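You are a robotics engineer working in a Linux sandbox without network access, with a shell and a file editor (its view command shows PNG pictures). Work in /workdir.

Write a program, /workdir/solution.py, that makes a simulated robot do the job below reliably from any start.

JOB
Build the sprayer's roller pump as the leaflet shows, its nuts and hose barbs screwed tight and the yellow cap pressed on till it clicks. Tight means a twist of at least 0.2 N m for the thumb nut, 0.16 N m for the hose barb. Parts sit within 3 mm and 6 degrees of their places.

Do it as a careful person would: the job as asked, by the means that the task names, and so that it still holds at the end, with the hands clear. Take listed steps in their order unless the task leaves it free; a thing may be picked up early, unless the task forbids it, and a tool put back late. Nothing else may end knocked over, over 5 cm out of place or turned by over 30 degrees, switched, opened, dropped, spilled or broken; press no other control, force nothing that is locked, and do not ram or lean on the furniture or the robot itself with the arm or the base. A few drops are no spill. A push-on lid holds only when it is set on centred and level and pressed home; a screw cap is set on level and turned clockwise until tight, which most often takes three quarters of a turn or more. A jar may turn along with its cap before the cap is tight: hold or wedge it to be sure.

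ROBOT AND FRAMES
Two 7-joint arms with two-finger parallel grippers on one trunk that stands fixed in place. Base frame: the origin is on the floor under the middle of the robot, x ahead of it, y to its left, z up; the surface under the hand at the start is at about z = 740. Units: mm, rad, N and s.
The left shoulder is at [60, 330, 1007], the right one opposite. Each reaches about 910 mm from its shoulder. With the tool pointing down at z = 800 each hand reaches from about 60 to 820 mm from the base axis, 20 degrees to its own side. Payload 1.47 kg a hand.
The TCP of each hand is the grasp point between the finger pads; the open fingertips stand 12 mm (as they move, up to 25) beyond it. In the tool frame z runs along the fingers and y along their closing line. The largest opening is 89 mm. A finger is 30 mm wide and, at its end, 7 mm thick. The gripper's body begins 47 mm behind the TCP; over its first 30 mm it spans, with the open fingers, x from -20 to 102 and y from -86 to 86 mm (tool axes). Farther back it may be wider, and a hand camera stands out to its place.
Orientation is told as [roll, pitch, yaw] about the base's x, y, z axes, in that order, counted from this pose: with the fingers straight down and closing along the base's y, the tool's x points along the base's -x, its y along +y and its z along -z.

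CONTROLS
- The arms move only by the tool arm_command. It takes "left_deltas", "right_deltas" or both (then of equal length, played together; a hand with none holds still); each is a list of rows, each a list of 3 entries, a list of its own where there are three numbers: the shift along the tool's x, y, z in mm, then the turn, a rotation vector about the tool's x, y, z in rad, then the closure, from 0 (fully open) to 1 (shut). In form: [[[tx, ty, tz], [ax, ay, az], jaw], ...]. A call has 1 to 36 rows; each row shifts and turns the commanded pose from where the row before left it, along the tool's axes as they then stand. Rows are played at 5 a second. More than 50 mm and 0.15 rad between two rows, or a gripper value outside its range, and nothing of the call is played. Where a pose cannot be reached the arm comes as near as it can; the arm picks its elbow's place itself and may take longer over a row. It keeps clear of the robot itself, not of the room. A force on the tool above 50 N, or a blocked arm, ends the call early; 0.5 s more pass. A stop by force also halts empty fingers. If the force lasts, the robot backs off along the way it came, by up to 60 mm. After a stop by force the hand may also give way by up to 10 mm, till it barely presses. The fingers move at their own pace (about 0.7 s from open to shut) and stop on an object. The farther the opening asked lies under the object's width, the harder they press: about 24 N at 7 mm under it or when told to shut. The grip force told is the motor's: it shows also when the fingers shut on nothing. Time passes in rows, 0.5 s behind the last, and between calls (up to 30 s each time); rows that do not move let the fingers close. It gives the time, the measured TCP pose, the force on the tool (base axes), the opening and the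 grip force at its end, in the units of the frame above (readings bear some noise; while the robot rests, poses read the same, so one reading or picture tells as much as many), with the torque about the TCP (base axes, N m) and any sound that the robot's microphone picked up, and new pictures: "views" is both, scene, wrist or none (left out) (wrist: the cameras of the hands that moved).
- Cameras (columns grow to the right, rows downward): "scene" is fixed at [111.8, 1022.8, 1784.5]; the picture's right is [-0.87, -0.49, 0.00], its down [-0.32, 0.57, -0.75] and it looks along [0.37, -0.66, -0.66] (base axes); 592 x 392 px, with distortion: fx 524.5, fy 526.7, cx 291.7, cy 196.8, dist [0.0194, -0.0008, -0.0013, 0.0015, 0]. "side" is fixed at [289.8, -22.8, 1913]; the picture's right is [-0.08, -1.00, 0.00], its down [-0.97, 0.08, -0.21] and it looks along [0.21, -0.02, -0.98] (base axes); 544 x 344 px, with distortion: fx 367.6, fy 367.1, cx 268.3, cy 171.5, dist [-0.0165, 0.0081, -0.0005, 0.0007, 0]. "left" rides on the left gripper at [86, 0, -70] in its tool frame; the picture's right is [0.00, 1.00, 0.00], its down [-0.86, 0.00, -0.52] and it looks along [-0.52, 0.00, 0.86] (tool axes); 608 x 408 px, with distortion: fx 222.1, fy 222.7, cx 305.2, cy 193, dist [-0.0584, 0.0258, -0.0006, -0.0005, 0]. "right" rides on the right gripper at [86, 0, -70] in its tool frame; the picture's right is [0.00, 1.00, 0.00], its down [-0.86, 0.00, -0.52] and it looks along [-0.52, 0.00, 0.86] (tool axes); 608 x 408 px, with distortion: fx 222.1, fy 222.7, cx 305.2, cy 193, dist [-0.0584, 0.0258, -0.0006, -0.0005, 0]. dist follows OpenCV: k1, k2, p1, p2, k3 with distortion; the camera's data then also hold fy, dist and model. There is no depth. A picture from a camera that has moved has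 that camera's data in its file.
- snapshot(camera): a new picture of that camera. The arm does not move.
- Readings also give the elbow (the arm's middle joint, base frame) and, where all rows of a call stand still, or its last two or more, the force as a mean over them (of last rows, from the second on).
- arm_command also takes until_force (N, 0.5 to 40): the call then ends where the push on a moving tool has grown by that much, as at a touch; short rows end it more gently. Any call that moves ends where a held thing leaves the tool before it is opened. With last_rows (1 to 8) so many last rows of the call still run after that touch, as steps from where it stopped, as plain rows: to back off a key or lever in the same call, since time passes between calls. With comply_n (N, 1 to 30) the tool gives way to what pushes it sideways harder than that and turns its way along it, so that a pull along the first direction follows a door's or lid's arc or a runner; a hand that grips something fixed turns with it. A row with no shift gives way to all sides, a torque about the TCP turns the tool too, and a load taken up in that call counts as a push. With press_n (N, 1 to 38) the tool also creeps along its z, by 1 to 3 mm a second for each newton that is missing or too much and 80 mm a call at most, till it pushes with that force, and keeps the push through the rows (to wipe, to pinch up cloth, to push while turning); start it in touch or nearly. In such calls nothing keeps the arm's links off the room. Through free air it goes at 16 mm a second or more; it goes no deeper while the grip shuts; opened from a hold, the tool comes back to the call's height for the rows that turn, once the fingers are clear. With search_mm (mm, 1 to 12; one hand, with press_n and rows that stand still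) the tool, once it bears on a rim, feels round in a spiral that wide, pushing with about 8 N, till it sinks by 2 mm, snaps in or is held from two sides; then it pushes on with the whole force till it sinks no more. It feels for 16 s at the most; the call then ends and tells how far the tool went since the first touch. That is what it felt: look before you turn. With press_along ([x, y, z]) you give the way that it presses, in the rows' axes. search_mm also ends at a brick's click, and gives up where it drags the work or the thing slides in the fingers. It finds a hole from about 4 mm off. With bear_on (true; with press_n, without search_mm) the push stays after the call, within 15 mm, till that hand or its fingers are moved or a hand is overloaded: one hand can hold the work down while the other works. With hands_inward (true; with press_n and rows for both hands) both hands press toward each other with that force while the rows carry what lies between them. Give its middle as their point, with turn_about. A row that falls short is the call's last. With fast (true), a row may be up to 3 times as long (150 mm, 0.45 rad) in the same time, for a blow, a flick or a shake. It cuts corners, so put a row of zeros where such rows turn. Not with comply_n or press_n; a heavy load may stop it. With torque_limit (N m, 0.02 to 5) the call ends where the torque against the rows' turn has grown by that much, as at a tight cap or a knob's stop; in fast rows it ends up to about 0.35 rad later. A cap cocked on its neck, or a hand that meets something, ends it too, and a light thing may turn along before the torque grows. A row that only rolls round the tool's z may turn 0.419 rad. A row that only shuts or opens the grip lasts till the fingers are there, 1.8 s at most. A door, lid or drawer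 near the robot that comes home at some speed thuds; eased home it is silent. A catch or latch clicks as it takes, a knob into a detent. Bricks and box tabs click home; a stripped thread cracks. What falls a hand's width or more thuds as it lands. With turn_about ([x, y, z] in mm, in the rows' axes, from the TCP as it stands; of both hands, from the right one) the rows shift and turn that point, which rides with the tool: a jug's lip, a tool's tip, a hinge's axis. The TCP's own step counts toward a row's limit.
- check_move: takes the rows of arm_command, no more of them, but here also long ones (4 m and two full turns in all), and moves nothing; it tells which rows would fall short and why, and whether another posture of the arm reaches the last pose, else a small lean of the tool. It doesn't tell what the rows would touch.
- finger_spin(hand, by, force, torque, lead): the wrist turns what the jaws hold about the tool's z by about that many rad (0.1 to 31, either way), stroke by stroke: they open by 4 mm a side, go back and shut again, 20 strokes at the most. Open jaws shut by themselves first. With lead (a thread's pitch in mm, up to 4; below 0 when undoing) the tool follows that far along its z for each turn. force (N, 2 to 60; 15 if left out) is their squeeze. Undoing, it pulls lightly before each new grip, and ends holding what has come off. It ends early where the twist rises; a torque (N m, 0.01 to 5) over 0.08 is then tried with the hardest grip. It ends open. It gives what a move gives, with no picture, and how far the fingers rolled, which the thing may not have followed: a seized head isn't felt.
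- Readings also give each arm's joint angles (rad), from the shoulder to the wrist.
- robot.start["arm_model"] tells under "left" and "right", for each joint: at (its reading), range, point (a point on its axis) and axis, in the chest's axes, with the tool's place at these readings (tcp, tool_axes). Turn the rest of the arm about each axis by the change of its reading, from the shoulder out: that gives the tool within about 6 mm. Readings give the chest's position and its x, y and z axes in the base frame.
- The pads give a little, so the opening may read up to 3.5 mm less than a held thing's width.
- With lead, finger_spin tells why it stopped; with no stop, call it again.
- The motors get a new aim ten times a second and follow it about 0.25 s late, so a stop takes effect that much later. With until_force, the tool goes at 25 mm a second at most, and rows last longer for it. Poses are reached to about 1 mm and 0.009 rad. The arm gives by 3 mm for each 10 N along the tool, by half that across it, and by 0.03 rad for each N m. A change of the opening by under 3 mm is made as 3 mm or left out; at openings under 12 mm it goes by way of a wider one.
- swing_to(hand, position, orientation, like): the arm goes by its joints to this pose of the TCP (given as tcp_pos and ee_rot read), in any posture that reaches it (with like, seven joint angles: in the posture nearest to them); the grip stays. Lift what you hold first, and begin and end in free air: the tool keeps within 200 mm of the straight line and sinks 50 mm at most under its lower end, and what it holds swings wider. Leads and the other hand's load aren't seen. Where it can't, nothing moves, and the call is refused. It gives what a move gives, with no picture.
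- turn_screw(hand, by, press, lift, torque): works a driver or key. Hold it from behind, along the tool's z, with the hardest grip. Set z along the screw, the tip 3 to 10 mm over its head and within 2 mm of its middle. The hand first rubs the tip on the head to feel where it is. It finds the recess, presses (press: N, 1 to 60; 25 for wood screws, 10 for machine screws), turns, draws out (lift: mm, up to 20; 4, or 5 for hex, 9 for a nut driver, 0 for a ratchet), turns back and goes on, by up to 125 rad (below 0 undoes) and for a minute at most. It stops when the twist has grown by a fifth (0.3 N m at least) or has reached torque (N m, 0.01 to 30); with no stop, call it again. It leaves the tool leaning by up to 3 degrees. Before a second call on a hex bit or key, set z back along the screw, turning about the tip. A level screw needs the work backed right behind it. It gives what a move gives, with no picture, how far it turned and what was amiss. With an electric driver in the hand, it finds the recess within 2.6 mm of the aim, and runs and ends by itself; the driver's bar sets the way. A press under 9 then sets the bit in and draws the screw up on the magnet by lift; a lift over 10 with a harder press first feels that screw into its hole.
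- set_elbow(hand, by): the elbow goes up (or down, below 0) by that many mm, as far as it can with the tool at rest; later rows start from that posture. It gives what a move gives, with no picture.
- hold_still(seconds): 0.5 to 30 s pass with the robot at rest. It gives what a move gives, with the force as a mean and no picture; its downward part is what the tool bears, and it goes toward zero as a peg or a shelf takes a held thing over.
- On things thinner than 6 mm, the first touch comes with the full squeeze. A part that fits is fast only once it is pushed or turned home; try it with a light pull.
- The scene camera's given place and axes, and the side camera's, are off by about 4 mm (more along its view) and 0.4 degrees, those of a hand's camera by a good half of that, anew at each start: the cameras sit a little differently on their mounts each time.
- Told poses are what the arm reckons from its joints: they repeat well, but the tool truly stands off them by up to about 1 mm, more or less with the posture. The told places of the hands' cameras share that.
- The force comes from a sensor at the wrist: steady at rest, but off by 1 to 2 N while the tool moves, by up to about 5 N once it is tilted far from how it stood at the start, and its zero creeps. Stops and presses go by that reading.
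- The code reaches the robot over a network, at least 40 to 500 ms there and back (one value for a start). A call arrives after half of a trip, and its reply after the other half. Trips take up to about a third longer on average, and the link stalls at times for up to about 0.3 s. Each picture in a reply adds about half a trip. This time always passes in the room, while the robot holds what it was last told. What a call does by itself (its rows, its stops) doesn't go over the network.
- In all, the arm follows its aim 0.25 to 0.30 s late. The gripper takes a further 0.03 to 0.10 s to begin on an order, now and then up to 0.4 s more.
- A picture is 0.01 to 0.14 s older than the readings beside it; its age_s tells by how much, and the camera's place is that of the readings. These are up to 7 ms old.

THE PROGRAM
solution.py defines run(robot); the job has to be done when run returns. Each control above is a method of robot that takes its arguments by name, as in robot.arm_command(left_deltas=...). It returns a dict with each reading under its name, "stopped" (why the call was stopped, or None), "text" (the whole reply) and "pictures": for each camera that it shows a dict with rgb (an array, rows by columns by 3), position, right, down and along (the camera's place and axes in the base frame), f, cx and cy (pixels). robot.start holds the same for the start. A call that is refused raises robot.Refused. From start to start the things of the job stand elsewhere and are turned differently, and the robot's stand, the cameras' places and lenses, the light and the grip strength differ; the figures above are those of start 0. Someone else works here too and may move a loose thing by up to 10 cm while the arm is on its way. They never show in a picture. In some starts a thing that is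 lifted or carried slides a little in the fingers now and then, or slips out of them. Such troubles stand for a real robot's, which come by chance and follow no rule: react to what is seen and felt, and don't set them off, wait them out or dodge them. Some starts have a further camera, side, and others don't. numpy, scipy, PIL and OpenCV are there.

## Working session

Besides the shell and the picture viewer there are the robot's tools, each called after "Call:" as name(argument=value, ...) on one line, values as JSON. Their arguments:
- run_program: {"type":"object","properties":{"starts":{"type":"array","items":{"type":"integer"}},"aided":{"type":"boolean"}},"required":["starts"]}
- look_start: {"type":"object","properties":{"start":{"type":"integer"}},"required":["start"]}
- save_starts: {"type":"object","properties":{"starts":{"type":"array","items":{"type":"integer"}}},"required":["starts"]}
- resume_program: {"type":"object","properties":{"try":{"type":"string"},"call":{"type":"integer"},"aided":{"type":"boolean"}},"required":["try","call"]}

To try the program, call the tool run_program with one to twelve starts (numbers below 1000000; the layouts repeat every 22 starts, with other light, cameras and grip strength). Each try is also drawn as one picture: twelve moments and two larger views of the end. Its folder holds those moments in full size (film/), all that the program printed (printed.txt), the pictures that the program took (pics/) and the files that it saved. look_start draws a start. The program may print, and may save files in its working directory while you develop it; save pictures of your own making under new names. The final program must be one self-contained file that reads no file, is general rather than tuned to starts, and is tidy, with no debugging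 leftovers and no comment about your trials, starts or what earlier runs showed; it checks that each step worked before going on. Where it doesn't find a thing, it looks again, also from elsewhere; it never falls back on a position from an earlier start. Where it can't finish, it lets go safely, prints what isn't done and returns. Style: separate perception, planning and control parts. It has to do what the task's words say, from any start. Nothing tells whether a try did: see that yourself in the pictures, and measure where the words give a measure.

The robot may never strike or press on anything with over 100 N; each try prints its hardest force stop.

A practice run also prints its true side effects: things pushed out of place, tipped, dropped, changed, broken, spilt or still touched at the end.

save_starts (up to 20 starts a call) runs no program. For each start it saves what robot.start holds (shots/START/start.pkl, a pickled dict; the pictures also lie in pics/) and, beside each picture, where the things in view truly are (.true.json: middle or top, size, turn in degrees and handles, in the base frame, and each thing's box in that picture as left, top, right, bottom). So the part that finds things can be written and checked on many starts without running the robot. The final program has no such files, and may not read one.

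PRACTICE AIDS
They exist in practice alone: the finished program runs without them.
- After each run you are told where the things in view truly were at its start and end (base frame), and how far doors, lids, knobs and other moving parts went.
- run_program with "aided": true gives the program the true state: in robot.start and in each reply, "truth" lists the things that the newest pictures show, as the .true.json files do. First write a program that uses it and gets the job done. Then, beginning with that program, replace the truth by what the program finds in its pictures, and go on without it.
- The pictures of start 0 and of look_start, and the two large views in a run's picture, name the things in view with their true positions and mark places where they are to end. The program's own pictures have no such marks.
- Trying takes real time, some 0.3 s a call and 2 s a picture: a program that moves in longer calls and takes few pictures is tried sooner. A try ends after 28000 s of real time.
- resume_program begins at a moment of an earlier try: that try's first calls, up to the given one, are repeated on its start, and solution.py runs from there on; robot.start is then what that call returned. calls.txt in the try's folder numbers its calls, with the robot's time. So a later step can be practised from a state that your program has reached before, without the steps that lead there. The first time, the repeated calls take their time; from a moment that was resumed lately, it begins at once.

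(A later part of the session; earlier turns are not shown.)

```bash
cd /workdir && cat src/40_control* src/45_hands*
```

```text
# ======================================================================================================================
# Control
# ======================================================================================================================

SIDES = {'left': 1, 'right': -1}
WIDEST = 89.0
SQUEEZE = 8.0
CREEP = 3.2
GIVE = 0.6
WRIST_END = 2.75
STILL = (np.zeros(3), np.zeros(3))


class Setback(Exception):
    """A step did not work; the job may go on with another try."""


class Rig:
    """The robot, its two arms and its latest readings."""

    def __init__(self, robot):
        self.robot, self.reading, self.sounds = robot, robot.start, []
        chest = frame(robot.start['chest position'], np.transpose(robot.start['chest axes']))
        self.arms = {hand: Arm(self, hand, Kinematics(robot.start['arm_model'][hand], chest))
                     for hand in SIDES}

    def call(self, control, **arguments):
        try:
            reply = getattr(self.robot, control)(**arguments)
        except self.robot.Refused as refusal:
            raise Setback(f'{control} was refused: {refusal}') from None
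        self.reading = {**self.reading, **reply}
        self.sounds += [reply['heard']] if reply.get('heard') else []
        return reply


class Arm:
    """An arm with its gripper and camera. aim is the commanded pose, from which the next rows count."""

    def __init__(self, rig, hand, kinematics):
        self.rig, self.hand, self.kinematics = rig, hand, kinematics
        self.camera = Camera(rig.reading['pictures'][hand], self.tool)
        self.aim, self.opening = self.tool, WIDEST

    def read(self, name):
        return np.array(self.rig.reading[f'{self.hand}_{name}'])

    @property
    def tool(self):
        return frame(self.read('tcp_pos'), Rotation.from_euler('xyz', self.read('ee_rot')).as_matrix() @ TOOL_DOWN)

    @property
    def width(self):
        return float(self.read('width'))

    @property
    def tip_height(self):
        return self.tool[2, 3] - fingertip(self.width)

    def view(self, reply):
        return View(reply['pictures'][self.hand], self.camera, self.tool, self.width)

    def look(self):
        return self.view(self.rig.call('snapshot', camera=self.hand))

    def play(self, steps, **options):
        """Plays shifts and turns that are given in base axes. Returns the reply."""
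        rows, aim = [], self.aim
        for shift, spin in steps:
            rows.append([(shift @ aim[:3, :3]).tolist(), (spin @ aim[:3, :3]).tolist(), 1 - self.opening / WIDEST])
            aim = shifted(turned(aim, spin), shift)
        reply = self.rig.call('arm_command', **{f'{self.hand}_deltas': rows}, **options)
        if reply['stopped']:
            aim = self.tool
        elif 'press_n' in options:
            aim = self.tool @ frame(GIVE * options['press_n'] * Z)
        self.aim = aim
        return reply

    def correct_aim(self):
        """In free air the tool stands at its aim, but for a little scatter."""
        shift, spin = offset(self.aim, self.tool)
        share = 1.0 if norm(shift) > 1.4 or norm(spin) > 0.02 else 0.2
        self.aim = shifted(turned(self.aim, share * spin), share * shift)

    def head_for(self, goal, step, **options):
        """Moves the tool along a straight line. Returns the reply."""
        shift, spin = offset(self.aim, goal)
        count = int(np.clip(np.ceil(max(norm(shift) / step, norm(spin) / 0.12)), 1, 35))
        return self.play([(shift / count, spin / count)] * count + [STILL], **options)

    def check_arrival(self, goal, reply):
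        if reply['stopped'] or norm(goal[:3, 3] - self.tool[:3, 3]) > 8:
            raise Setback(f"the {self.hand} arm did not get there: {reply['stopped'] or 'it fell short'}")

    def move(self, goal, step=25.0):
        reply = self.head_for(goal, step)
        self.correct_aim()
        self.check_arrival(goal, reply)

    def rise(self, height, step=15.0):
        """Goes straight up by that much, or as far as the arm reaches."""
        goals = [shifted(self.tool, part * Z) for part in np.linspace(height, min(height, 10), 9)]
        fine = self.kinematics.solve(goals)[1]
        self.move(goals[int(fine.argmax()) if fine.any() else -1], step)

    def swing(self, goal):
        posture, _ = self.kinematics.solve(goal)
        orientation = Rotation.from_matrix(goal[:3, :3] @ TOOL_DOWN).as_euler('xyz')
        reply = self.rig.call('swing_to', hand=self.hand, position=goal[:3, 3].tolist(),
                              orientation=orientation.tolist(), like=posture[0].tolist())
        self.aim = self.tool if reply['stopped'] else goal
        self.check_arrival(goal, reply)

    def feel(self, goal, force=4.0, step=4.0):
        """Moves toward the goal until the tool touches something. Returns how far short of the goal it stopped."""
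        way = unit(goal[:3, 3] - self.tool[:3, 3])
        self.head_for(goal, step, until_force=force)
        return float(way @ (goal[:3, 3] - self.tool[:3, 3]))

    def press(self, distance, force):
        """Creeps along the tool, giving way sideways, for as long as it takes to go that far and bear on."""
        return self.play([STILL] * min(36, int(max(distance, 0) / CREEP) + 5), press_n=force, comply_n=1.5)

    def feel_round(self, force):
        """Seeks the hole on whose rim the held part bears."""
        return self.play([STILL] * 2, press_n=force, search_mm=4)

    def wiggle(self, force):
        """Turns a little to and fro while pressing on."""
        spins = [share * 0.015 * self.aim[:3, 2] for share in [1] * 4 + [-1] * 8 + [1] * 4]
        return self.play([(np.zeros(3), spin) for spin in spins], press_n=force, comply_n=1.5)

    def wring(self, drag, force):
        """Presses straight down, drags sideways, and twists to and fro there."""
        options = dict(press_n=force, press_along=(-Z @ self.aim[:3, :3]).tolist())
        twists = [(np.zeros(3), way * 0.08 * Z) for way in (1, 1, -1, -1, -1, -1, 1, 1)]
        self.play([STILL] * 6, **options)
        self.play([(drag / 3, np.zeros(3))] * 3 + twists * 4, **options)

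    def open_to(self, opening):
        self.opening = float(np.clip(opening, 0, WIDEST))
        self.play([STILL])

    def grip(self, width):
        self.open_to(width - SQUEEZE)

    def holds(self, width):
        return -4.5 < self.width - width < 2

    def roll(self, angle, step=0.41, lead=0.0, **options):
        """Turns the tool about its z, clockwise if above 0, and follows a thread. Returns the reply."""
        count = int(np.clip(np.ceil(abs(angle) / step), 1, 36))
        spin = self.aim[:3, 2] * angle / count
        return self.play([(spin * lead / (2 * np.pi), spin)] * count, **options)

    def wrist_room(self, way):
        """How far the wrist lets the tool turn clockwise (way 1) or anticlockwise (way -1)."""
        sense = np.sign(self.kinematics.axes[6] @ self.kinematics.tool[:3, 2])
        return WRIST_END - way * sense * self.read('joint angles')[6]

    @property
    def twist(self):
        """The torque with which the tool turns something clockwise."""
        return float(-self.read('wrist_torque') @ self.tool[:3, 2])


@dataclass
class Hold:
    """A part in the fingers: its pose in the tool frame, and its width between them."""
    thing: Thing
    in_tool: np.ndarray
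    width: float

    def follow(self, tool):
        self.thing.pose = tool @ self.in_tool
        return self.thing

    def tool_for(self, pose):
        return pose @ inverse(self.in_tool)

    def seen(self, view, others, across, along, pitch):
        """The part as the view shows it, given how far it may have slid and tipped; and the share of edges borne out."""
        thing, axes = Thing(self.thing.kind, view.tool @ self.in_tool), block_diag(*[view.tool[:3, :3]] * 2)
        spread = axes @ np.diag([across, 0.3, along, 0.005, pitch, 0.03]) ** 2 @ axes.T
        return thing, fit([thing], spread, [view], others)


class Hands:
    """Moves the arms about the bench, one at work and the other parked, and takes and leaves parts."""

    def __init__(self, rig, world, planner):
        self.rig, self.world, self.planner = rig, world, planner
        self.arm, self.hold = rig.arms['left'], None

    def park(self):
        side = SIDES[self.arm.hand]
        self.travel(tool_pose([330, side * 480, 1020], np.pi + side * (np.pi / 2 + 0.5)))

    def use(self, hand):
        if self.arm.hand != hand:
            self.park()
            self.arm = self.rig.arms[hand]
        return self.arm

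    def travel(self, goal):
        """Takes the tool to a pose, or as near as it reaches, over everything in between."""
        arm = self.arm
        goal = arm.kinematics.within_reach(goal)
        load = apply(self.hold.in_tool, self.hold.thing.kind.shape.corners) if self.hold else None
        first, *poses = self.planner.way(arm.hand, arm.tool, arm.read('joint angles'), goal, arm.width, load)
        if norm(first[:3, 3] - arm.tool[:3, 3]) > 1:
            arm.move(first)
        for pose in poses:
            arm.swing(pose)
        if norm(goal[:3, 3] - arm.tool[:3, 3]) > 2:
            arm.move(goal)
        self.check_grip()

    def check_grip(self):
        if self.hold and not self.arm.holds(self.hold.width):
            raise Setback(f'the {self.hold.thing.kind.name} has left the fingers')

    def check_hold(self, view):
        """Corrects the held part's place in the fingers from a view. It may have slid down a little, but no more."""
        hold = self.hold
        self.check_grip()
        thing, edges = hold.seen(view, self.world.things, 3.0, 5.0, 0.1)
        middle = apply(hold.in_tool, thing.kind.shape.middle)
        shift, sight = apply(inverse(view.tool), thing.middle) - middle, middle - CAMERA_IN_TOOL
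        slide = shift[2] - shift[0] * sight[2] / sight[0]
        pitch = offset(hold.in_tool, inverse(view.tool) @ thing.pose)[1][1]
        if edges < 0.35 or abs(pitch) > 0.2 or abs(slide) > max(4.0, GRIPS[thing.kind].depth / 2):
            raise Setback(f'the {thing.kind.name} has shifted in the fingers')
        if slide > 2:
            hold.in_tool = shifted(hold.in_tool, slide * Z)
        hold.in_tool = inverse(view.tool) @ hold.seen(view, self.world.things, 1.0, 0.2, 0.005)[0].pose

    def pick(self, plan):
        arm, thing, grasp = self.use(plan.hand), plan.thing, plan.grasp
        from_middle, hover = grasp.tool[:3, 3] - thing.middle, shifted(grasp.tool, 60 * Z)
        self.travel(self.planner.lookout(arm.hand, thing, hover))
        arm.open_to(grasp.opening)
        facing = thing.axis
        if not self.world.confirm(thing, [arm.look()]):
            self.world.loose.remove(thing)
            raise Setback(f'the {thing.kind.name} is not where it was')
        swivel = turn_onto(facing, thing.axis) if abs(facing[2]) < 0.95 else np.eye(3)
        goal = frame(thing.middle + swivel @ from_middle, swivel @ grasp.tool[:3, :3])
        if norm(offset(arm.tool, hover)[1]) > 0.1 or arm.tool[2, 3] > hover[2, 3] + 10:
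            self.travel(shifted(goal, 60 * Z))
        tips = apply(goal, gripper_skin(round(grasp.opening))[0])[:, 2].min()
        arm.move(shifted(goal, (thing.corners[:, 2].max() + 8 - tips) * Z))
        if arm.feel(goal, step=5) > 2:
            self.world.loose.remove(thing)
            raise Setback(f'the fingers touched something by the {thing.kind.name}')
        arm.grip(grasp.width)
        self.world.loose.remove(thing)
        if not grasp.width - 4.5 < arm.width < grasp.span + 2:
            arm.open_to(grasp.opening)
            raise Setback(f'the fingers missed the {thing.kind.name}')
        closing = arm.tool[:3, 1]
        centred = shifted(thing.pose, closing * (closing @ (arm.tool[:3, 3] - thing.middle)))
        self.hold = Hold(thing, inverse(arm.tool) @ centred, grasp.width if grasp.neat else arm.width + 1)
        arm.rise(30, 10)
        self.check_grip()

    def set_down(self, release):
        """Sets the held part on the table, with the tool at release or where the part touches before."""
        arm, hold = self.arm, self.hold
        self.travel(shifted(release, 25 * Z))
        arm.feel(shifted(release, -3 * Z), 3, 2.5)
        self.check_grip()
        self.let_go(6)
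        hold.thing.rest_at(release @ hold.in_tool)
        self.world.loose.append(hold.thing)
        arm.rise(50)

    def let_go(self, gap):
        self.arm.open_to(self.hold.width + 2 * gap)
        self.hold = None

    def withdraw(self):
        """After a setback: goes up out of whatever the tool is in, and sets down what it still holds."""
        arm = self.arm
        if self.hold and not arm.holds(self.hold.width):
            self.let_go(3.5)
        if arm.tip_height < TABLE + SHAFT_TOP:
            arm.rise(55, 8)
        if self.hold:
            width = self.hold.width
            plan = self.planner.put_away(arm.hand, self.hold.follow(arm.tool), Grasp(arm.tool, width, width))
            if not plan:
                raise Setback(f'there is no room to set the {self.hold.thing.kind.name} down')
            self.planner.shun(plan)
            self.set_down(plan.release)

    def stand_clear(self):
        """Sets down what is still held right where it is, and parks."""
        arm = self.arm
        if self.hold:
            arm.feel(shifted(arm.tool, (TABLE - arm.tip_height) * Z))
            self.let_go(6)
            arm.rise(60)
        self.park()
```

```bash
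cd /workdir && cat src/50_job*; cat dev/hook.py dev/run1.py dev/mk.sh dev/build.sh dev/see.py dev/off.py
```

```text
# ======================================================================================================================
# The job
# ======================================================================================================================

SURVEY = ((-220, 100), (-220, 380), (-50, 380), (110, 350), (110, 90), (-50, 130))
SURVEY_TURNS = (0.0, 0.7, -0.7)
PUSH = 8.0
MOVES_PER_PART = 16


def find_pump(rig):
    """Finds the pump body in the first pictures, or else from other places high over the bench."""
    views = [arm.view(rig.robot.start) for arm in rig.arms.values()]
    lookouts = itertools.product((0.0, 0.8, -0.8), rig.arms.values())
    while not (found := [thing for score, thing in detect([PUMP], views, []) if score > DOUBTFUL]):
        facing, arm = next(lookouts, (None, None))
        if not arm:
            raise Setback('the pump body is not to be found')
        arm.swing(tool_pose([450, SIDES[arm.hand] * 250, 1080], facing, 0.5))
        views.append(arm.look())
    return found[0]


class Builder:
    """Builds the pump seat by seat, and looks and plans anew after each move."""

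    def __init__(self, rig, pump):
        self.rig, self.world = rig, World(pump)
        self.planner = Planner(self.world, {hand: arm.kinematics for hand, arm in rig.arms.items()})
        self.hands = Hands(rig, self.world, self.planner)
        self.open_seats = list(SEATS)
        self.surveys, self.parts_known, self.rollers_settled = 0, 0, False

    def look_from(self, poses):
        views = []
        for pose in poses:
            self.hands.travel(pose)
            if self.hands.arm.opening < WIDEST:
                self.hands.arm.open_to(WIDEST)
            views.append(self.hands.arm.look())
        return views

    def look_at_pump(self):
        """Close views of the pump from four sides."""
        base = self.world.pump.pose[:3, 3]
        bearing = azimuth(base - self.hands.arm.kinematics.shoulder)
        return self.look_from(tool_pose(base + 160 * Z, bearing + (quarter + 2.5) * np.pi / 2) for quarter in range(4))

    def look_round(self, arm):
        """Views of the arm's half of the bench, from other sides each time, and of the pump.

        The first views of the pump also tell how the camera sits on its mount.
        """
        pump, side = self.world.pump, SIDES[arm.hand]
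        facing = side * SURVEY_TURNS[self.surveys % len(SURVEY_TURNS)]
        wide = self.look_from(tool_pose(pump.pose[:3, 3] + [x, side * y, 220], facing, 0.4) for x, y in SURVEY)
        close = self.look_at_pump()
        if not self.surveys:
            pump.pose[2, 3] = TABLE
            fit([pump], resting_spread(pump, height=0.05), close, spans=(7, 5, 4, 3, 2, 1.5, 1.5), camera=arm.camera)
            for view in wide:
                view.remount()
        return wide + close

    def survey(self):
        """Maps the bench anew. Where parts are lacking, it takes a closer look at what might be one of them."""
        world, hands = self.world, self.hands
        order = sorted(self.rig.arms, key=lambda hand: hand != hands.arm.hand, reverse=not self.surveys)
        views = [view for hand in order for view in self.look_round(hands.use(hand))]
        world.map_bench(views)
        self.surveys += 1
        kind = self.open_seats[0].kind
        for thing in [thing for thing in world.doubtful if thing.kind is kind][:3]:
            if world.lacking(kind):
                arm = hands.use(min(order, key=lambda hand: norm(thing.middle - self.planner.arms[hand].shoulder)))
                hands.travel(self.planner.lookout(arm.hand, thing))
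                views.append(arm.look())
                world.add_found([kind], views, world.loose)
        for seat in [seat for seat in self.open_seats if seat.kind is kind and seat.rim]:
            if world.lacking(kind) and self.shows_in_seat(seat, views) > 0.65:
                self.mark_seated(seat, seat.pose(world))
        self.parts_known = len(world.seated + world.loose)

    def shows_in_seat(self, seat, views):
        """From 0 if the views show the seat empty to 1 if they show the part sunk into it."""
        thing = Thing(seat.kind, seat.pose(self.world))
        close = best_views(apply(thing.pose, (seat.kind.height + 2) * Z), views, [self.world.rotor], 3) or views
        return self.world.end_face_share(thing, close)

    def mark_seated(self, seat, pose):
        self.world.seated.append(Thing(seat.kind, pose))
        self.open_seats.remove(seat)

    def advance(self):
        """Makes one move toward filling the next seats."""
        world, kind = self.world, self.open_seats[0].kind
        things = [thing for thing in world.loose if thing.kind is kind]
        if kind is PLATE and not self.rollers_settled:
            self.settle_rollers()
            return
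        if not things or len(world.seated + world.loose) < self.parts_known:
            self.survey()
            return
        plan = self.planner.plan(things, [seat for seat in self.open_seats if seat.kind is kind], self.hands.arm.hand)
        if not plan:
            self.survey()
            raise Setback(f'there is no way to fetch the {kind.name}')
        spin = azimuth(plan.goal[:3, 0]) - azimuth(world.pump.pose[:3, 0])
        try:
            self.hands.pick(plan)
            if plan.seat:
                self.insert(plan.seat, spin)
            else:
                self.hands.set_down(plan.release)
        except Setback:
            self.planner.shun(plan)
            raise

    def insert(self, seat, spin):
        """Brings the held part into its seat, turned by spin against the pump, and makes it fast."""
        hands, world = self.hands, self.world
        arm, hold = hands.arm, hands.hold

        def tool_at(height):
            return hold.tool_for(shifted(turned(seat.pose(world), Z * spin), (height - seat.height) * Z))

        def short():
            return arm.tool[2, 3] - tool_at(seat.release)[2, 3]

        hands.travel(tool_at(seat.entry + 45))
        for height in (8, 3):
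            view = arm.look()
            hands.check_hold(view)
            if world.locate_pump([view], [hold.follow(arm.tool)]) < 0.25:
                raise Setback('the pump does not show where it should')
            arm.move(tool_at(seat.entry + height))
        arm.press(short(), PUSH)
        for coax in (arm.feel_round, arm.wiggle):
            if short() > 2.5:
                coax(PUSH)
                arm.press(short(), PUSH)
        hands.check_grip()
        if short() > 2.5:
            raise Setback(f'the {seat.kind.name} does not go in')
        if seat.kind in THREADS:
            self.screw_in(seat, tool_at(seat.height)[2, 3])
        hands.let_go(3.5)
        self.press_home(seat, turned(seat.pose(world), Z * spin))

    def screw_in(self, seat, bottom):
        """Turns the held part stroke by stroke until it is tight; the tool is at the bottom height by then."""
        arm, thread = self.hands.arm, THREADS[seat.kind]
        place = np.append(seat.pose(self.world)[:2, 3], arm.tool[2, 3])
        strokes = int((place[2] - bottom + 3) * 2 * np.pi / thread.lead / WRIST_END / 1.8) + 4
        for stroke in range(strokes):
            room_before = arm.wrist_room(1)
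            step = 0.41 if place[2] - bottom > 2 + thread.lead else 0.16
            stopped = arm.roll(room_before, step, thread.lead * (stroke > 0), torque_limit=0.1)['stopped']
            place[2] = max(bottom, place[2] - (room_before - arm.wrist_room(1)) * thread.lead / (2 * np.pi))
            zero = self.grip_anew(place, 1)
            if stopped and self.tighten(thread, zero):
                if place[2] - bottom < 3.5:
                    return
                break
        for _ in range(stroke + 2):
            self.grip_anew(place, -1)
            arm.roll(-arm.wrist_room(-1), lead=thread.lead)
            place[2] = arm.tool[2, 3]
        raise Setback(f'the {seat.kind.name} does not screw in as it should')

    def grip_anew(self, place, way):
        """Lets go, winds the wrist back for a stroke one way, and grips again. Returns the twist read when open."""
        arm, width = self.hands.arm, self.hands.hold.width
        arm.open_to(width + 7)
        arm.move(upright(arm.aim, place))
        arm.roll(-way * arm.wrist_room(-way))
        zero = arm.twist
        arm.grip(width)
        self.hands.check_grip()
        return zero

    def tighten(self, thread, zero):
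        """Turns on in small steps until the twist is well over what is asked. Returns whether it got tight."""
        arm, most = self.hands.arm, 0.0
        for _ in range(14):
            arm.roll(0.06)
            most = max(most, arm.twist - zero)
            if most > thread.tight + 0.05:
                break
        return most > thread.tight + 0.01

    def press_home(self, seat, pose):
        """Checks a part that was let go in its seat: by sight if it sinks in, and by pressing on its top."""
        arm, world = self.hands.arm, self.world
        arm.rise(world.pump.pose[2, 3] + seat.top + 30 - arm.tip_height)
        view = arm.look()
        if seat.rim and self.shows_in_seat(seat, [view]) < 0.35:
            raise Setback(f'the {seat.kind.name} does not show in its seat')
        arm.open_to(19 if seat.kind in (PLATE, SEAL, BEARING) else 0)
        level = world.pump.pose[2, 3] + seat.top
        arm.move(upright(arm.aim, np.append(pose[:2, 3], level + fingertip(arm.width) + 10)))
        arm.press(12, PUSH)
        clicked = seat.kind is not CAP or (arm.tip_height > level - 3 and self.press_till_click())
        excess = arm.tip_height - level
        arm.rise(30)
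        if excess < -3:
            raise Setback(f'the {seat.kind.name} is not in its seat')
        if excess > 2.5 or not clicked:
            world.loose.append(Thing(seat.kind, shifted(pose, excess * Z)))
            raise Setback(f'the {seat.kind.name} is not home')
        self.mark_seated(seat, pose)
        if seat.kind in (ROTOR, PLATE):
            world.locate_pump([view])

    def press_till_click(self):
        """Presses ever harder on what the fingers bear on, and eases off. Returns whether it clicked."""
        arm = self.hands.arm

        def clicked():
            return any(word in sound for sound in self.rig.sounds for word in ('snap', 'click'))

        for force in (18, 28, 38):
            if not clicked():
                arm.press(0, force)
        for _ in range(3):
            if not clicked():
                arm.head_for(shifted(arm.aim, -2.5 * Z), 2.5)
        arm.press(0, 2)
        return clicked()

    def settle_rollers(self):
        """Checks the rollers before the plate covers them, and walks those back that bounced outward in their slots."""
        world, hands = self.world, self.hands
        for _ in range(4):
            views = self.look_at_pump()
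            world.locate_rollers(views)
            for seat in [seat for seat in SEATS if seat.kind is ROLLER and self.shows_in_seat(seat, views) < 0.35]:
                place = seat.pose(world)[:3, 3]
                world.seated.remove(min(world.seated, key=lambda thing: norm(thing.pose[:3, 3] - place)))
                self.open_seats.insert(0, seat)
                raise Setback('a slot is empty')
            inward = {thing: (world.rotor.middle - thing.middle) * [1, 1, 0] for thing in world.seated}
            strays = [thing for thing in inward if norm(inward[thing]) > SLOT_RADIUS + 2.4]
            if not strays:
                break
            for roller in strays:
                hand, tool = self.planner.roller_push(roller)
                arm = hands.use(hand)
                hands.travel(shifted(tool, 65 * Z))
                arm.open_to(0)
                arm.move(shifted(tool, 4 * Z))
                arm.wring(3 * unit(inward[roller]), 10)
                arm.rise(65)
        self.rollers_settled = True

    def build(self):
        """Works on until every seat is filled, or until many moves in a row have filled none."""
        moves, left = 0, len(self.open_seats)
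        while self.open_seats and moves < MOVES_PER_PART:
            self.rig.sounds.clear()
            try:
                self.advance()
            except Setback as setback:
                print(f'Setback: {setback}.')
                self.recover()
            moves, left = (moves + 1 if left == len(self.open_seats) else 0), len(self.open_seats)

    def recover(self):
        for _ in range(4):
            try:
                self.hands.withdraw()
                return
            except Setback as setback:
                print(f'Setback: {setback}.')
        raise Setback('the hand cannot be got clear')


def run(robot):
    rig, open_seats = Rig(robot), SEATS
    try:
        builder = Builder(rig, find_pump(rig))
        open_seats = builder.open_seats
        try:
            builder.build()
        finally:
            builder.hands.stand_clear()
    except Setback as setback:
        print(f'Stopped: {setback}.')
    if open_seats:
        print('Not done:', ', '.join(f'{seat.kind.name} {seat.index + 1}' for seat in open_seats))
    else:
        print('The pump is built.')

import pickle, time, traceback, os, builtins
_LOG = open('log.txt', 'w', buffering=1)
def print(*a, **k):
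    builtins.print(*a, file=_LOG)
    if k.get('loud') or str(a[0]).startswith(('Setback', 'Stopped', 'Not done', 'The pump')): builtins.print(DEV['n'], *a)
np.set_printoptions(precision=2, suppress=True, linewidth=200)
KINDS = {k.name: k for k in PARTS + (PUMP, ROLLER_RACK, ROTOR_BLOCK, TENT)}
NAMES = {'slotted rotor': ROTOR, 'pump roller': ROLLER, 'end plate': PLATE, 'shaft seal': SEAL, 'pump bearing': BEARING, 'thumb nut': NUT, 'hose barb': BARB, 'shaft cap': CAP}
DEV = dict(n=0, truth=[], cpu=time.process_time(), b=None)
def fmt(t):
    return (f"{t.kind.name[:9]}({t.pose[0,3]:.1f},{t.pose[1,3]:.1f},{t.pose[2,3]:.1f}" + (f" tilt {np.degrees(tilt_of(t.pose)):.0f}" if tilt_of(t.pose) > .1
            else f" y{np.degrees(wrap(azimuth(t.pose[:3,0]),t.kind.period)):.1f}" if t.kind.period else '') + ")")
def true_of(thing):
    c = [t for t in DEV['truth'] if NAMES.get(t['name']) is thing.kind]
    return min(c, key=lambda t: norm(thing.middle - t['centre']), default=None)
def note(tag, thing, *more):
    t = true_of(thing)
    print('   #', tag, fmt(thing), *[f'{m:.2f}' if isinstance(m, float) else m for m in more],
          *(['err', thing.middle - t['centre'], 'tilt', t['tilt'], 'yaw', t['yaw']] if t else []))
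def pack(ts): return [(t.kind.name, t.pose, t.kind.shape.solids[0].plan if t.kind.name == 'clutter' else None) for t in ts]
def state(b):
    w = b.world; h = b.hands.hold
    return dict(n=DEV['n'], start={k: v for k, v in b.rig.reading.items() if k not in ('pictures', 'truth')}, pump=w.pump.pose, top=w.bench.top.plan if w.bench else None,
        fixtures=pack(w.fixtures), loose=pack(w.loose), seated=pack(w.seated), seats=[SEATS.index(s) for s in b.open_seats], hand=b.hands.arm.hand,
        surveys=b.surveys, known=b.parts_known, settled=b.rollers_settled, hold=h and (h.thing.kind.name, h.in_tool, h.width), shunned=b.planner.shunned,
        arms={h: (a.aim, a.opening, a.camera.mount, a.camera.gain) for h, a in b.rig.arms.items()})
_call = Rig.call
def call(self, control, **a):
    DEV['n'] += 1; cpu = time.process_time() - DEV['cpu']
    try: r = _call(self, control, **a)
    except Setback as e: print(DEV['n'], 'REFUSED', e, a); raise
    if 'truth' in r and r.get('pictures'):
        for t in r['truth']:
            old = DEV.setdefault('all', [])
            if DEV['n'] > 60 and not any(o['name'] == t['name'] and norm(np.subtract(o['centre'], t['centre'])) < 5 for o in old) and not (DEV['b'] and DEV['b'].hands.hold and NAMES[t['name']] is DEV['b'].hands.hold.thing.kind and norm(DEV['b'].hands.arm.tool[:3, 3] - t['centre']) < 70):
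                if not (DEV['b'] and any(norm(k.middle - t['centre']) < 8 for k in DEV['b'].world.things)): print('   # TRUE NEW', DEV['n'], t['name'], t['centre'], t['tilt'])
            old.append(t) if not any(o['name'] == t['name'] and norm(np.subtract(o['centre'], t['centre'])) < 5 for o in old) else None
        DEV['truth'] = r['truth']
    h = a.get('hand') or a.get('camera') or ('left' if 'left_deltas' in a else 'right'); arm = self.arms[h]
    if control == 'snapshot':
        p = dict(r['pictures'][h]); p.update(tag=DEV['n'], cam=h, truth=r.get('truth'), read={k: v for k, v in self.reading.items() if k not in ('pictures', 'text', 'truth', 'arm_model')})
        p['st'] = DEV['b'] and state(DEV['b']); p['png'] = cv2.imencode('.png', p.pop('rgb'))[1]
        pickle.dump(p, open(f"shot{DEV['n']}.pkl", 'wb'))
    else:
        opts = {k: v for k, v in a.items() if k not in ('hand', 'position', 'orientation', 'like') and 'deltas' not in k}
        extra = {k: (v.replace('the force on the tool changed by as much as was asked', 'touch').split('; the commanded')[0] if isinstance(v, str) else v) for k, v in r.items() if not k.startswith(('left_', 'right_', 'chest', 'left joints', 'right joints', 'stopped in')) and k not in ('text', 't', 'pictures', 'truth') and v}
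        print(DEV['n'], h[0], control[:5], len(a.get(h + '_deltas', [])) or '', opts or '', f"t{r['t']:.0f}", arm.read('tcp_pos'), 'F', arm.read('contact_force'), 'w', arm.width, 'g', arm.read('grasp_force'), 'tw %.2f' % arm.twist, extra or '', f'cpu{cpu:.1f}' if cpu > 1 else '')
    DEV['cpu'] = time.process_time()
    return r
Rig.call = call
def wrap_(cls, name, after):
    f = getattr(cls, name)
    def g(self, *a, **k):
        r = f(self, *a, **k); after(self, r, *a, **k); return r
    setattr(cls, name, g)
_advance = Builder.advance
def advance(b):
    DEV['b'] = b; pickle.dump(state(b), open(f"state{DEV['n']}.pkl", 'wb')); print('== state', DEV['n'], 'next', b.open_seats[0].kind.name, len(b.open_seats))
    if b.open_seats[0].kind.name == UNTIL or DEV.setdefault('moves', 0) >= MOVES: raise KeyboardInterrupt
    DEV['moves'] += 1
    _advance(b)
Builder.advance = advance
wrap_(World, 'map_bench', lambda w, r, v: print('   # map', [fmt(t) for t in w.things], 'lack', {k.name: w.lacking(k) for k in PARTS if w.lacking(k)}))
wrap_(World, 'locate_pump', lambda w, r, *a: note('pump', w.pump, r, *[fmt(t) for t in w.seated if t.kind in (ROTOR, PLATE)]))
wrap_(Planner, 'plan', lambda P, r, *a: r and print('   # plan', r.hand, fmt(r.thing), 'lean %.0f face %.0f open %.0f/%.0f cost %.1f' % (np.degrees(np.arcsin(r.grasp.tool[2, 0])), np.degrees(azimuth(r.grasp.tool[:3, 0])), r.grasp.opening, r.grasp.width, r.cost), '->', r.seat.index if r.seat else r.release[:3, 3]))
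def confirm(w, thing, views, _f=World.confirm):
    t = Thing(thing.kind, thing.pose); sc = fit([t], resting_spread(t, 3.0), views, w.besides(thing)); note(f"A {DEV['n']}", t, float(sc), 'moved', t.middle - thing.middle)
    return _f(w, thing, views)
World.confirm = confirm
wrap_(World, 'end_face_share', lambda w, r, thing, views: note('top', thing, float(r)))
def check_hold(H, view, _f=Hands.check_hold):
    th = Thing(H.hold.thing.kind, view.tool @ H.hold.in_tool); R = view.tool[:3, :3]; t = true_of(th); out = []
    for pr in ((1, .2, .005), (3, 5, .1)):
        s, e = H.hold.seen(view, H.world.things, *pr); out += ['|', (s.middle - th.middle) @ R, np.degrees(turn_of(s.pose[:3, :3] @ th.pose[:3, :3].T) @ R).round(1), '%.2f' % e]
    print('   # held', DEV['n'], th.kind.name[:5], *out, *(['true', (t['centre'] - th.middle) @ R, 'tilt', t['tilt']] if t else []))
    return _f(H, view)
Hands.check_hold = check_hold
def _touch(arm, r, distance, force):
    b = DEV['b']
    if not b.hands.hold and force == PUSH: print('   # touch', b.open_seats[0].kind.name, '%.1f' % (arm.tip_height - b.world.pump.pose[2, 3] - b.open_seats[0].top))
wrap_(Arm, 'press', _touch)
def restore(robot, fn):
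    s = pickle.load(open(fn, 'rb')); DEV['n'] = s['n']
    for k, v in s['start'].items(): robot.start.setdefault(k, v)
    robot.start['pictures'] = {h: dict(position=Z, right=X, down=Y, along=Z) for h in ('left', 'right')}
    b = Builder(Rig(robot), Thing(PUMP, s['pump'])); w = b.world
    un = lambda ts: [Thing(KINDS[n] if pl is None else Kind('clutter', 1, Shape([Prism(pl, 0, 200)]), 'pale'), p) for n, p, pl in ts]
    w.bench = Bench.__new__(Bench); w.bench.top = Prism(s['top'], -1e4, 1e4)
    w.fixtures, w.loose, w.seated = un(s['fixtures']), un(s['loose']), un(s['seated'])
    b.open_seats = [SEATS[i] for i in s['seats']]; b.hands.arm = b.rig.arms[s['hand']]; b.surveys = s.get('surveys', 1); b.parts_known = s.get('known', 0); b.planner.shunned = s.get('shunned', []); b.rollers_settled = s.get('settled', False)
    for h, a in b.rig.arms.items(): a.aim, a.opening, a.camera.mount, a.camera.gain = s['arms'][h]
    return b
def _rollers(w, r, v):
    ro = [t for t in DEV['truth'] if t['name'] == 'slotted rotor']; f = lambda d: (int(round(np.degrees(azimuth(d)) / 45)) % 8, round(float(norm(d[:2])), 1))
    print('   # radii', [a for _, a in sorted(f(t.middle - w.rotor.middle) for t in w.seated if t.kind is ROLLER)], fmt(w.rotor),
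          *([ro[0]['yaw'], [a for _, a in sorted(f(np.array(t['centre']) - ro[0]['centre']) for t in DEV['truth'] if t['name'] == 'pump roller')]] if ro else []))
wrap_(World, 'locate_rollers', _rollers)
_run = run
def run(robot):
    try:
        if not RESUME: return _run(robot)
        b = restore(robot, RESUME); b.build(); b.hands.stand_clear(); print('The pump: seats left', len(b.open_seats))
    except KeyboardInterrupt: pass
    except Exception: print(traceback.format_exc(), loud=True)
#!/bin/bash
# usage: mk.sh RESUME MOVES UNTIL [runfile]
cd /workdir; r=None; [ "$1" != "-" ] && r="'/workdir/runs/$1.pkl'"
echo "RESUME, MOVES, UNTIL = $r, $2, '$3'" > /tmp/cfg.py
dev/build.sh dev/hook.py /tmp/cfg.py ${4:-dev/run1.py}
#!/bin/bash
# usage: build.sh [extra dev files...]
cd /workdir; cat src/*.py "$@" > solution.py; python -m py_compile solution.py && rm -rf __pycache__; wc -l solution.py
exec(open('/workdir/dev/off.py').read())
def shots(run): return sorted(int(f.split('shot')[-1][:-4]) for f in glob.glob(f'/workdir/runs/{run}/shot*.pkl'))
def around(run,c,upto=1e9,since=0,count=6,h=45,k=4):
    V=[shot(run,n) for n in shots(run) if since<=n<=upto]; c=np.array(c,float)
    V=sorted([v for v in V if v.sees(c[None])[0]],key=lambda v:norm(v.eye-c))[:count]
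    ims=[]
    for v in V:
        im=crop(v,world_of(v.st).things,c,h,k).copy(); cv2.putText(im,str(v.p['tag']),(5,15),0,0.5,(255,255,255)); ims.append(im)
    return ims
import sys,pickle,glob,time
sys.path.insert(0,'/workdir/dev')
for f in sorted(glob.glob('/workdir/src/*.py')): exec(compile(open(f).read(),f,'exec'))
from truth import truth
from PIL import Image
np.set_printoptions(precision=2,suppress=True,linewidth=160)
def tool_of(r,h): return frame(r[h+'_tcp_pos'],Rotation.from_euler('xyz',r[h+'_ee_rot']).as_matrix()@TOOL_DOWN)
def load(run):
    cams={}; V=[]
    for p in pickle.load(open(f'/workdir/runs/{run}/shots.pkl','rb')):
        if p['cam'] not in cams: cams[p['cam']]=Camera(p,tool_of(p['read'],p['cam']))
        v=View(p,cams[p['cam']],tool_of(p['read'],p['cam']),p['read'][p['cam']+'_width']); v.rgb=np.clip(v.image,0,255).astype(np.uint8); v.tag=p.get('tag'); v.hand=p['cam']; V.append(v)
    return V,cams
def draw(v,things,sc=2,label=True):
    im=cv2.resize(v.rgb,None,fx=sc,fy=sc,interpolation=cv2.INTER_CUBIC)
    for t in things:
        P,_=outline(t,v,things)
        if len(P):
            uv=v.project(P)
            for u in uv: cv2.circle(im,tuple(int(a) for a in (u+.5)*sc-.5),1 if sc>2 else 0,(0,255,255) if t.kind.colour!='pale' else (255,0,255),-1)
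            if label: cv2.putText(im,t.kind.name[:6],tuple(int(a) for a in uv.min(0)*sc),0,0.35,(255,255,255))
    return im
def sheet(ims,cols,out='/tmp/a.png'):
    ims=list(ims)
    while len(ims)%cols: ims.append(ims[0]*0)
    Image.fromarray(np.vstack([np.hstack(ims[i:i+cols]) for i in range(0,len(ims),cols)])).save(out)
PAL={'table':(0,90,0),'pale':(255,255,255),'yellow':(255,255,0),'dark':(60,60,200),'wood':(255,150,80),'brown':(120,60,0),'red':(255,0,0)}
def classes(v):
    im=np.zeros_like(v.rgb); im[v.clear]=(255,0,255)
    for k,c in PAL.items(): im[v.mask(k)]=c
    return im
STARTS=(0,3,5,6,8,10,14,15,19,21)
NAMES={'slotted rotor':ROTOR,'pump roller':ROLLER,'end plate':PLATE,'shaft seal':SEAL,'pump bearing':BEARING,'thumb nut':NUT}
def true_things(s):
    out=[]
    for t in truth(s):
        k=NAMES[t['name']]; c=np.array(t['centre']); 
        th=Thing(k,frame(c-Z*k.height/2,turn(Z*np.radians(t['yaw'])+(Z*np.pi/4 if k is PLATE else 0)*0))); th.tilt=t['tilt']; th.c=c; out.append(th)
    return out
def fmt(t,sc=None): return f"{t.kind.name[:6]}{'' if sc is None else '[%.2f]'%sc}({t.pose[0,3]:.1f},{t.pose[1,3]:.1f},{t.pose[2,3]:.1f}"+(f" tilt {np.degrees(tilt_of(t.pose)):.0f}" if tilt_of(t.pose)>.1 else f" y{np.degrees(wrap(azimuth(t.pose[:3,0]),t.kind.period)):.1f}" if t.kind.period else '')+")"
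def crop(v,things,c,h=60,k=4):
    im=Image.fromarray(draw(v,things,k,False)); u=v.project(np.asarray(c,float))*k
    return np.array(im.crop((int(u[0])-h*k,int(u[1])-h*k,int(u[0])+h*k,int(u[1])+h*k)))
def shot(run,n,state=None):
    import os
    p=pickle.load(open(f'/workdir/runs/{run}/shot{n}.pkl','rb'))
    if 'png' in p: p['rgb']=cv2.imdecode(p['png'],1)
    ns=sorted(int(f.split('state')[-1][:-4]) for f in glob.glob(f'/workdir/runs/{run}/state*.pkl'))
    st=p.get('st') or pickle.load(open(f'/workdir/runs/{run}/state{state or max([k for k in ns if k<n] or ns[:1])}.pkl','rb'))
    h=p['cam']; c=Camera(p,np.eye(4)); _,_,c.mount,c.gain=st['arms'][h]
    v=View(p,c,tool_of(p['read'],h),p['read'][h+'_width']); v.rgb=np.clip(v.image,0,255).astype(np.uint8); v.p=p; v.st=st; v.hand=h
    return v
KINDS={k.name:k for k in PARTS+(PUMP,ROLLER_RACK,ROTOR_BLOCK,TENT)}
def world_of(s):
    w=World(Thing(PUMP,s['pump']))
    un=lambda ts:[Thing(KINDS[n] if pl is None else Kind('clutter',1,Shape([Prism(pl,0,200)]),'pale'),p) for n,p,pl in ts]
    w.bench=Bench.__new__(Bench); w.bench.top=s['top'] is not None and Prism(s['top'],-1e4,1e4); w.bench.patches=[]
    w.fixtures,w.loose,w.seated=un(s['fixtures']),un(s['loose']),un(s['seated']); return w
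```

```bash
cd /workdir && sed -n '400,470p' runs/025_start26/log.txt | cut -c1-330
```

```text
   # TRUE NEW 345 thumb nut [691.0, 41.0, 834.0] 0
346 l arm_c 1  t581 [691.8  38.7 901.6] F [-0.4 -0.4 -0.2] w 0.0 g 22.5 tw 0.00  
347 l arm_c 2  t582 [690.5  40.3 880.2] F [-0.6 -0.2  0.1] w 0.0 g 22.8 tw 0.01  
348 l arm_c 8 {'press_n': 8.0, 'comply_n': 1.5} t584 [690.8  41.1 870.7] F [-1.7  1.2  8.5] w 0.0 g 21.5 tw 0.02  
   # touch thumb nut -0.4
349 l arm_c 4  t586 [690.4  40.6 898.6] F [-0.6 -0.1 -0.5] w 0.0 g 22.8 tw 0.00  
== state 349 next thumb nut 8
   # plan right thumb nut(591.5,-454.2,740.0) lean 0 face -15 open 39/25 cost 0.7 -> 1
350 l swing   t592 [ 330.   480.  1019.3] F [-0.7 -0.3  0. ] w 0.0 g 22.1 tw 0.00  
351 r swing   t594 [ 591.8 -454.4  837. ] F [ 0.1 -0.8  0.1] w 88.9 g 0.0 tw -0.02  
352 r arm_c 1  t596 [ 591.6 -454.5  837.1] F [ 0.1 -0.8 -0.2] w 40.0 g 0.1 tw -0.02  
   # A 353 thumb nut(592.6,-454.3,740.0) 0.78 moved [ 1.04 -0.08 -0.01] err [-0.43 -0.3   0.54] tilt 0 yaw 91.0
354 r arm_c 3  t598 [ 592.5 -454.2  796.1] F [ 0.3 -0.8  0.1] w 40.0 g 0.1 tw -0.03  
355 r arm_c 5 {'until_force': 4.0} t599 [ 593.  -454.2  777. ] F [ 0.2 -0.8 -0.2] w 40.0 g 0.2 tw -0.03  
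356 r arm_c 1  t600 [ 593.  -454.2  777.1] F [ 0.1 -0.6 -0.3] w 18.0 g 0.0 tw -0.02  
357 r arm_c 1  t602 [ 593.  -454.2  777.1] F [ 0.1 -0.8 -0.2] w 40.0 g 0.0 tw -0.03  
Setback: the fingers missed the thumb nut.
358 r arm_c 8  t604 [ 593.3 -454.4  832.7] F [ 0.4 -0.9 -0.1] w 40.0 g 0.1 tw -0.03  
== state 358 next thumb nut 8
359 r swing   t607 [ 429.7 -100.3  960.7] F [ 0.1 -1.4 -2.5] w 40.0 g 0.1 tw -0.03  
360 r arm_c 1  t608 [ 430.1 -100.9  960.3] F [ 0.3 -1.4 -2.4] w 88.9 g 0.0 tw -0.03  
   # TRUE NEW 361 thumb nut [667.0, -450.0, 751.0] 0
362 r swing   t611 [ 430.2 -381.   960.2] F [ 0.5 -1.4 -2.1] w 88.9 g 0.0 tw -0.02  
364 r swing   t613 [ 600.5 -380.2  960.3] F [ 0.1 -1.6 -2. ] w 88.9 g 0.0 tw -0.02  
366 r swing   t615 [ 760.3 -350.5  960.2] F [ 0.1 -1.4 -2.4] w 88.9 g 0.2 tw -0.01  
368 r swing   t617 [759.7 -90.3 960.5] F [ 0.3 -1.7 -2.1] w 88.9 g 0.1 tw -0.01  
370 r swing   t620 [ 600.  -130.7  960.5] F [ 0.3 -1.6 -2.8] w 88.9 g 0.1 tw -0.01  
372 r swing   t623 [650.   -0.3 899.9] F [ 0.1 -1.4 -0.8] w 88.9 g 0.1 tw -0.01  
374 r swing   t626 [650.3  -0.2 900.7] F [-0.4 -0.7 -0.5] w 88.9 g 0.0 tw -0.03  
376 r swing   t629 [650.1  -0.5 900.5] F [ 0.1 -0.7 -0.1] w 88.9 g 0.0 tw -0.02  
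378 r swing   t632 [650.   -0.8 900.4] F [ 0.1 -0.6 -0.5] w 88.9 g 0.1 tw -0.02  
380 r swing   t635 [ 329.3 -480.1 1020. ] F [ 0.  -1.  -0.2] w 88.9 g 0.0 tw -0.01  
381 l swing   t640 [430.3  99.6 960.7] F [-0.4  0.  -0.2] w 0.0 g 22.9 tw -0.00  
382 l arm_c 1  t641 [430.1  99.7 960.7] F [-0.5  0.  -0.2] w 88.9 g 0.1 tw 0.00  
384 l swing   t644 [430.4 378.9 960.6] F [-0.2  0.1 -0.1] w 88.9 g 0.0 tw -0.01  
386 l swing   t647 [599.  380.  960.3] F [-0.4  0.1 -0.2] w 88.9 g 0.0 tw 0.01  
388 l swing   t649 [759.5 349.7 960.1] F [-0.9 -0.3  0. ] w 88.9 g 0.1 tw -0.01  
390 l swing   t652 [759.4  89.5 960.3] F [-0.4 -0.1  0.2] w 88.9 g 0.0 tw -0.01  
392 l swing   t654 [599.4 130.2 961.1] F [-0.3  0.2  0.1] w 88.9 g 0.1 tw 0.01  
394 l swing   t661 [650.2  -0.3 900.3] F [-0.7  0.   0. ] w 88.9 g 0.0 tw 0.01  
396 l swing   t664 [649.6  -0.9 900.3] F [-1.   0.   0.1] w 88.9 g 0.1 tw 0.02  
398 l swing   t667 [649.7  -0.4 900.5] F [-0.9  0.1 -0.1] w 88.9 g 0.1 tw 0.02  
400 l swing   t670 [650.2  -0.6 900.9] F [-0.7  0.  -0.2] w 88.9 g 0.2 tw 0.01  
   # map ['pump body(650.1,-0.5,740.3 y-0.1)', 'rotor(650.3,-1.0,753.0 y0.8)', 'roller(673.8,22.5,770.9)', 'roller(650.1,32.1,770.9)', 'roller(626.4,22.5,770.9)', 'roller(616.9,-1.3,770.9)', 'roller(625.9,-26.0,770.9)', 'roller(650.7,-34.6,770.9)', 'roller(674.2,-23.5,770.9)', 'roller(683.4,-0.9,771.0)', 'end plate(650.9,-1.0,81
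== state 401 next thumb nut 8
   # plan right thumb nut(666.0,-449.8,740.5) lean 0 face -15 open 39/25 cost 0.8 -> 1
402 l swing   t681 [ 330.1  480.1 1019.7] F [-0.7  0.2  0. ] w 88.9 g 0.1 tw 0.02  cpu5.1
403 r swing   t684 [ 666.2 -449.5  837.5] F [ 0.2 -0.9  0.1] w 88.9 g 0.0 tw -0.03  
404 r arm_c 1  t685 [ 666.1 -449.7  837.8] F [ 0.2 -0.9  0.3] w 39.2 g 0.1 tw -0.02  
   # A 405 thumb nut(666.8,-450.3,740.4) 0.75 moved [ 0.85 -0.47 -0.04] err [-0.19 -0.29  0.93] tilt 0 yaw 91.0
406 r arm_c 3  t687 [ 665.9 -450.4  795.8] F [ 0.  -0.9 -0.2] w 38.7 g 0.1 tw -0.02  
407 r arm_c 5 {'until_force': 4.0} t689 [ 666.8 -450.1  777.1] F [ 0.  -0.7  0.2] w 38.7 g 0.1 tw -0.02  
408 r arm_c 1  t690 [ 666.8 -450.1  777.2] F [ 0.1 -0.8  0.1] w 25.3 g 28.1 tw -0.02  
409 r arm_c 4  t692 [ 666.8 -449.7  807.2] F [ 0.4 -0.9 -0.7] w 25.3 g 27.9 tw -0.03  
410 r arm_c 6  t694 [ 666.4 -449.3  931.8] F [ 0.1 -0.6 -0.8] w 25.3 g 28.3 tw -0.03  
411 r swing   t696 [ 693.2 -244.1  931.1] F [ 0.9 -2.  -0.4] w 17.6 g 0.0 tw -0.03 {'stopped': 'stopped (right hand): the held thing left the tool', 'heard': 'thud', 'stopped (right hand)': 'the held thing left the tool'} 
Setback: the right arm did not get there: stopped (right hand): the held thing left the tool; the commanded pose is now the measured one.
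412 r arm_c 1  t698 [ 694.2 -242.3  934. ] F [ 0.3 -0.7 -0.2] w 32.3 g 0.0 tw -0.01  
== state 412 next thumb nut 8
413 r swing   t700 [ 429.8 -100.7  960.1] F [ 0.1 -0.6  0.5] w 32.3 g 0.1 tw -0.03  
414 r arm_c 1  t701 [ 430.2 -100.7  960.2] F [ 0.2 -0.6  0.4] w 88.9 g 0.0 tw -0.02  
   # TRUE NEW 415 thumb nut [709.0, -270.0, 752.0] 66
416 r swing   t704 [ 430.1 -381.2  960.4] F [ 0.2 -0.5  0.2] w 88.9 g 0.0 tw -0.02  
418 r swing   t706 [ 600.1 -380.3  960.1] F [ 0.2 -0.4  0.3] w 88.9 g 0.1 tw -0.02  
420 r swing   t708 [ 760.6 -350.5  960. ] F [ 0.1 -0.5  0.1] w 88.9 g 0.1 tw -0.02  
422 r swing   t710 [760.9 -90.8 960.4] F [ 0.8 -1.1 -0.1] w 88.9 g 0.0 tw -0.02  
424 r swing   t712 [ 599.8 -130.2  960.4] F [ 0.5 -0.6  0.5] w 88.9 g 0.1 tw -0.02  
426 r swing   t717 [650.7  -0.6 900.7] F [ 0.  -0.9  0.3] w 88.9 g 0.1 tw -0.02  
428 r swing   t720 [650.4  -0.7 900.9] F [ 0.3 -1.3  0.1] w 88.9 g 0.0 tw -0.02  
430 r swing   t724 [650.2  -0.5 900.3] F [ 0.5 -1.1 -0.2] w 88.9 g 0.0 tw -0.02  
432 r swing   t727 [650.8  -0.5 900.6] F [ 0.3 -0.8 -0.3] w 88.9 g 0.0 tw -0.03  
```

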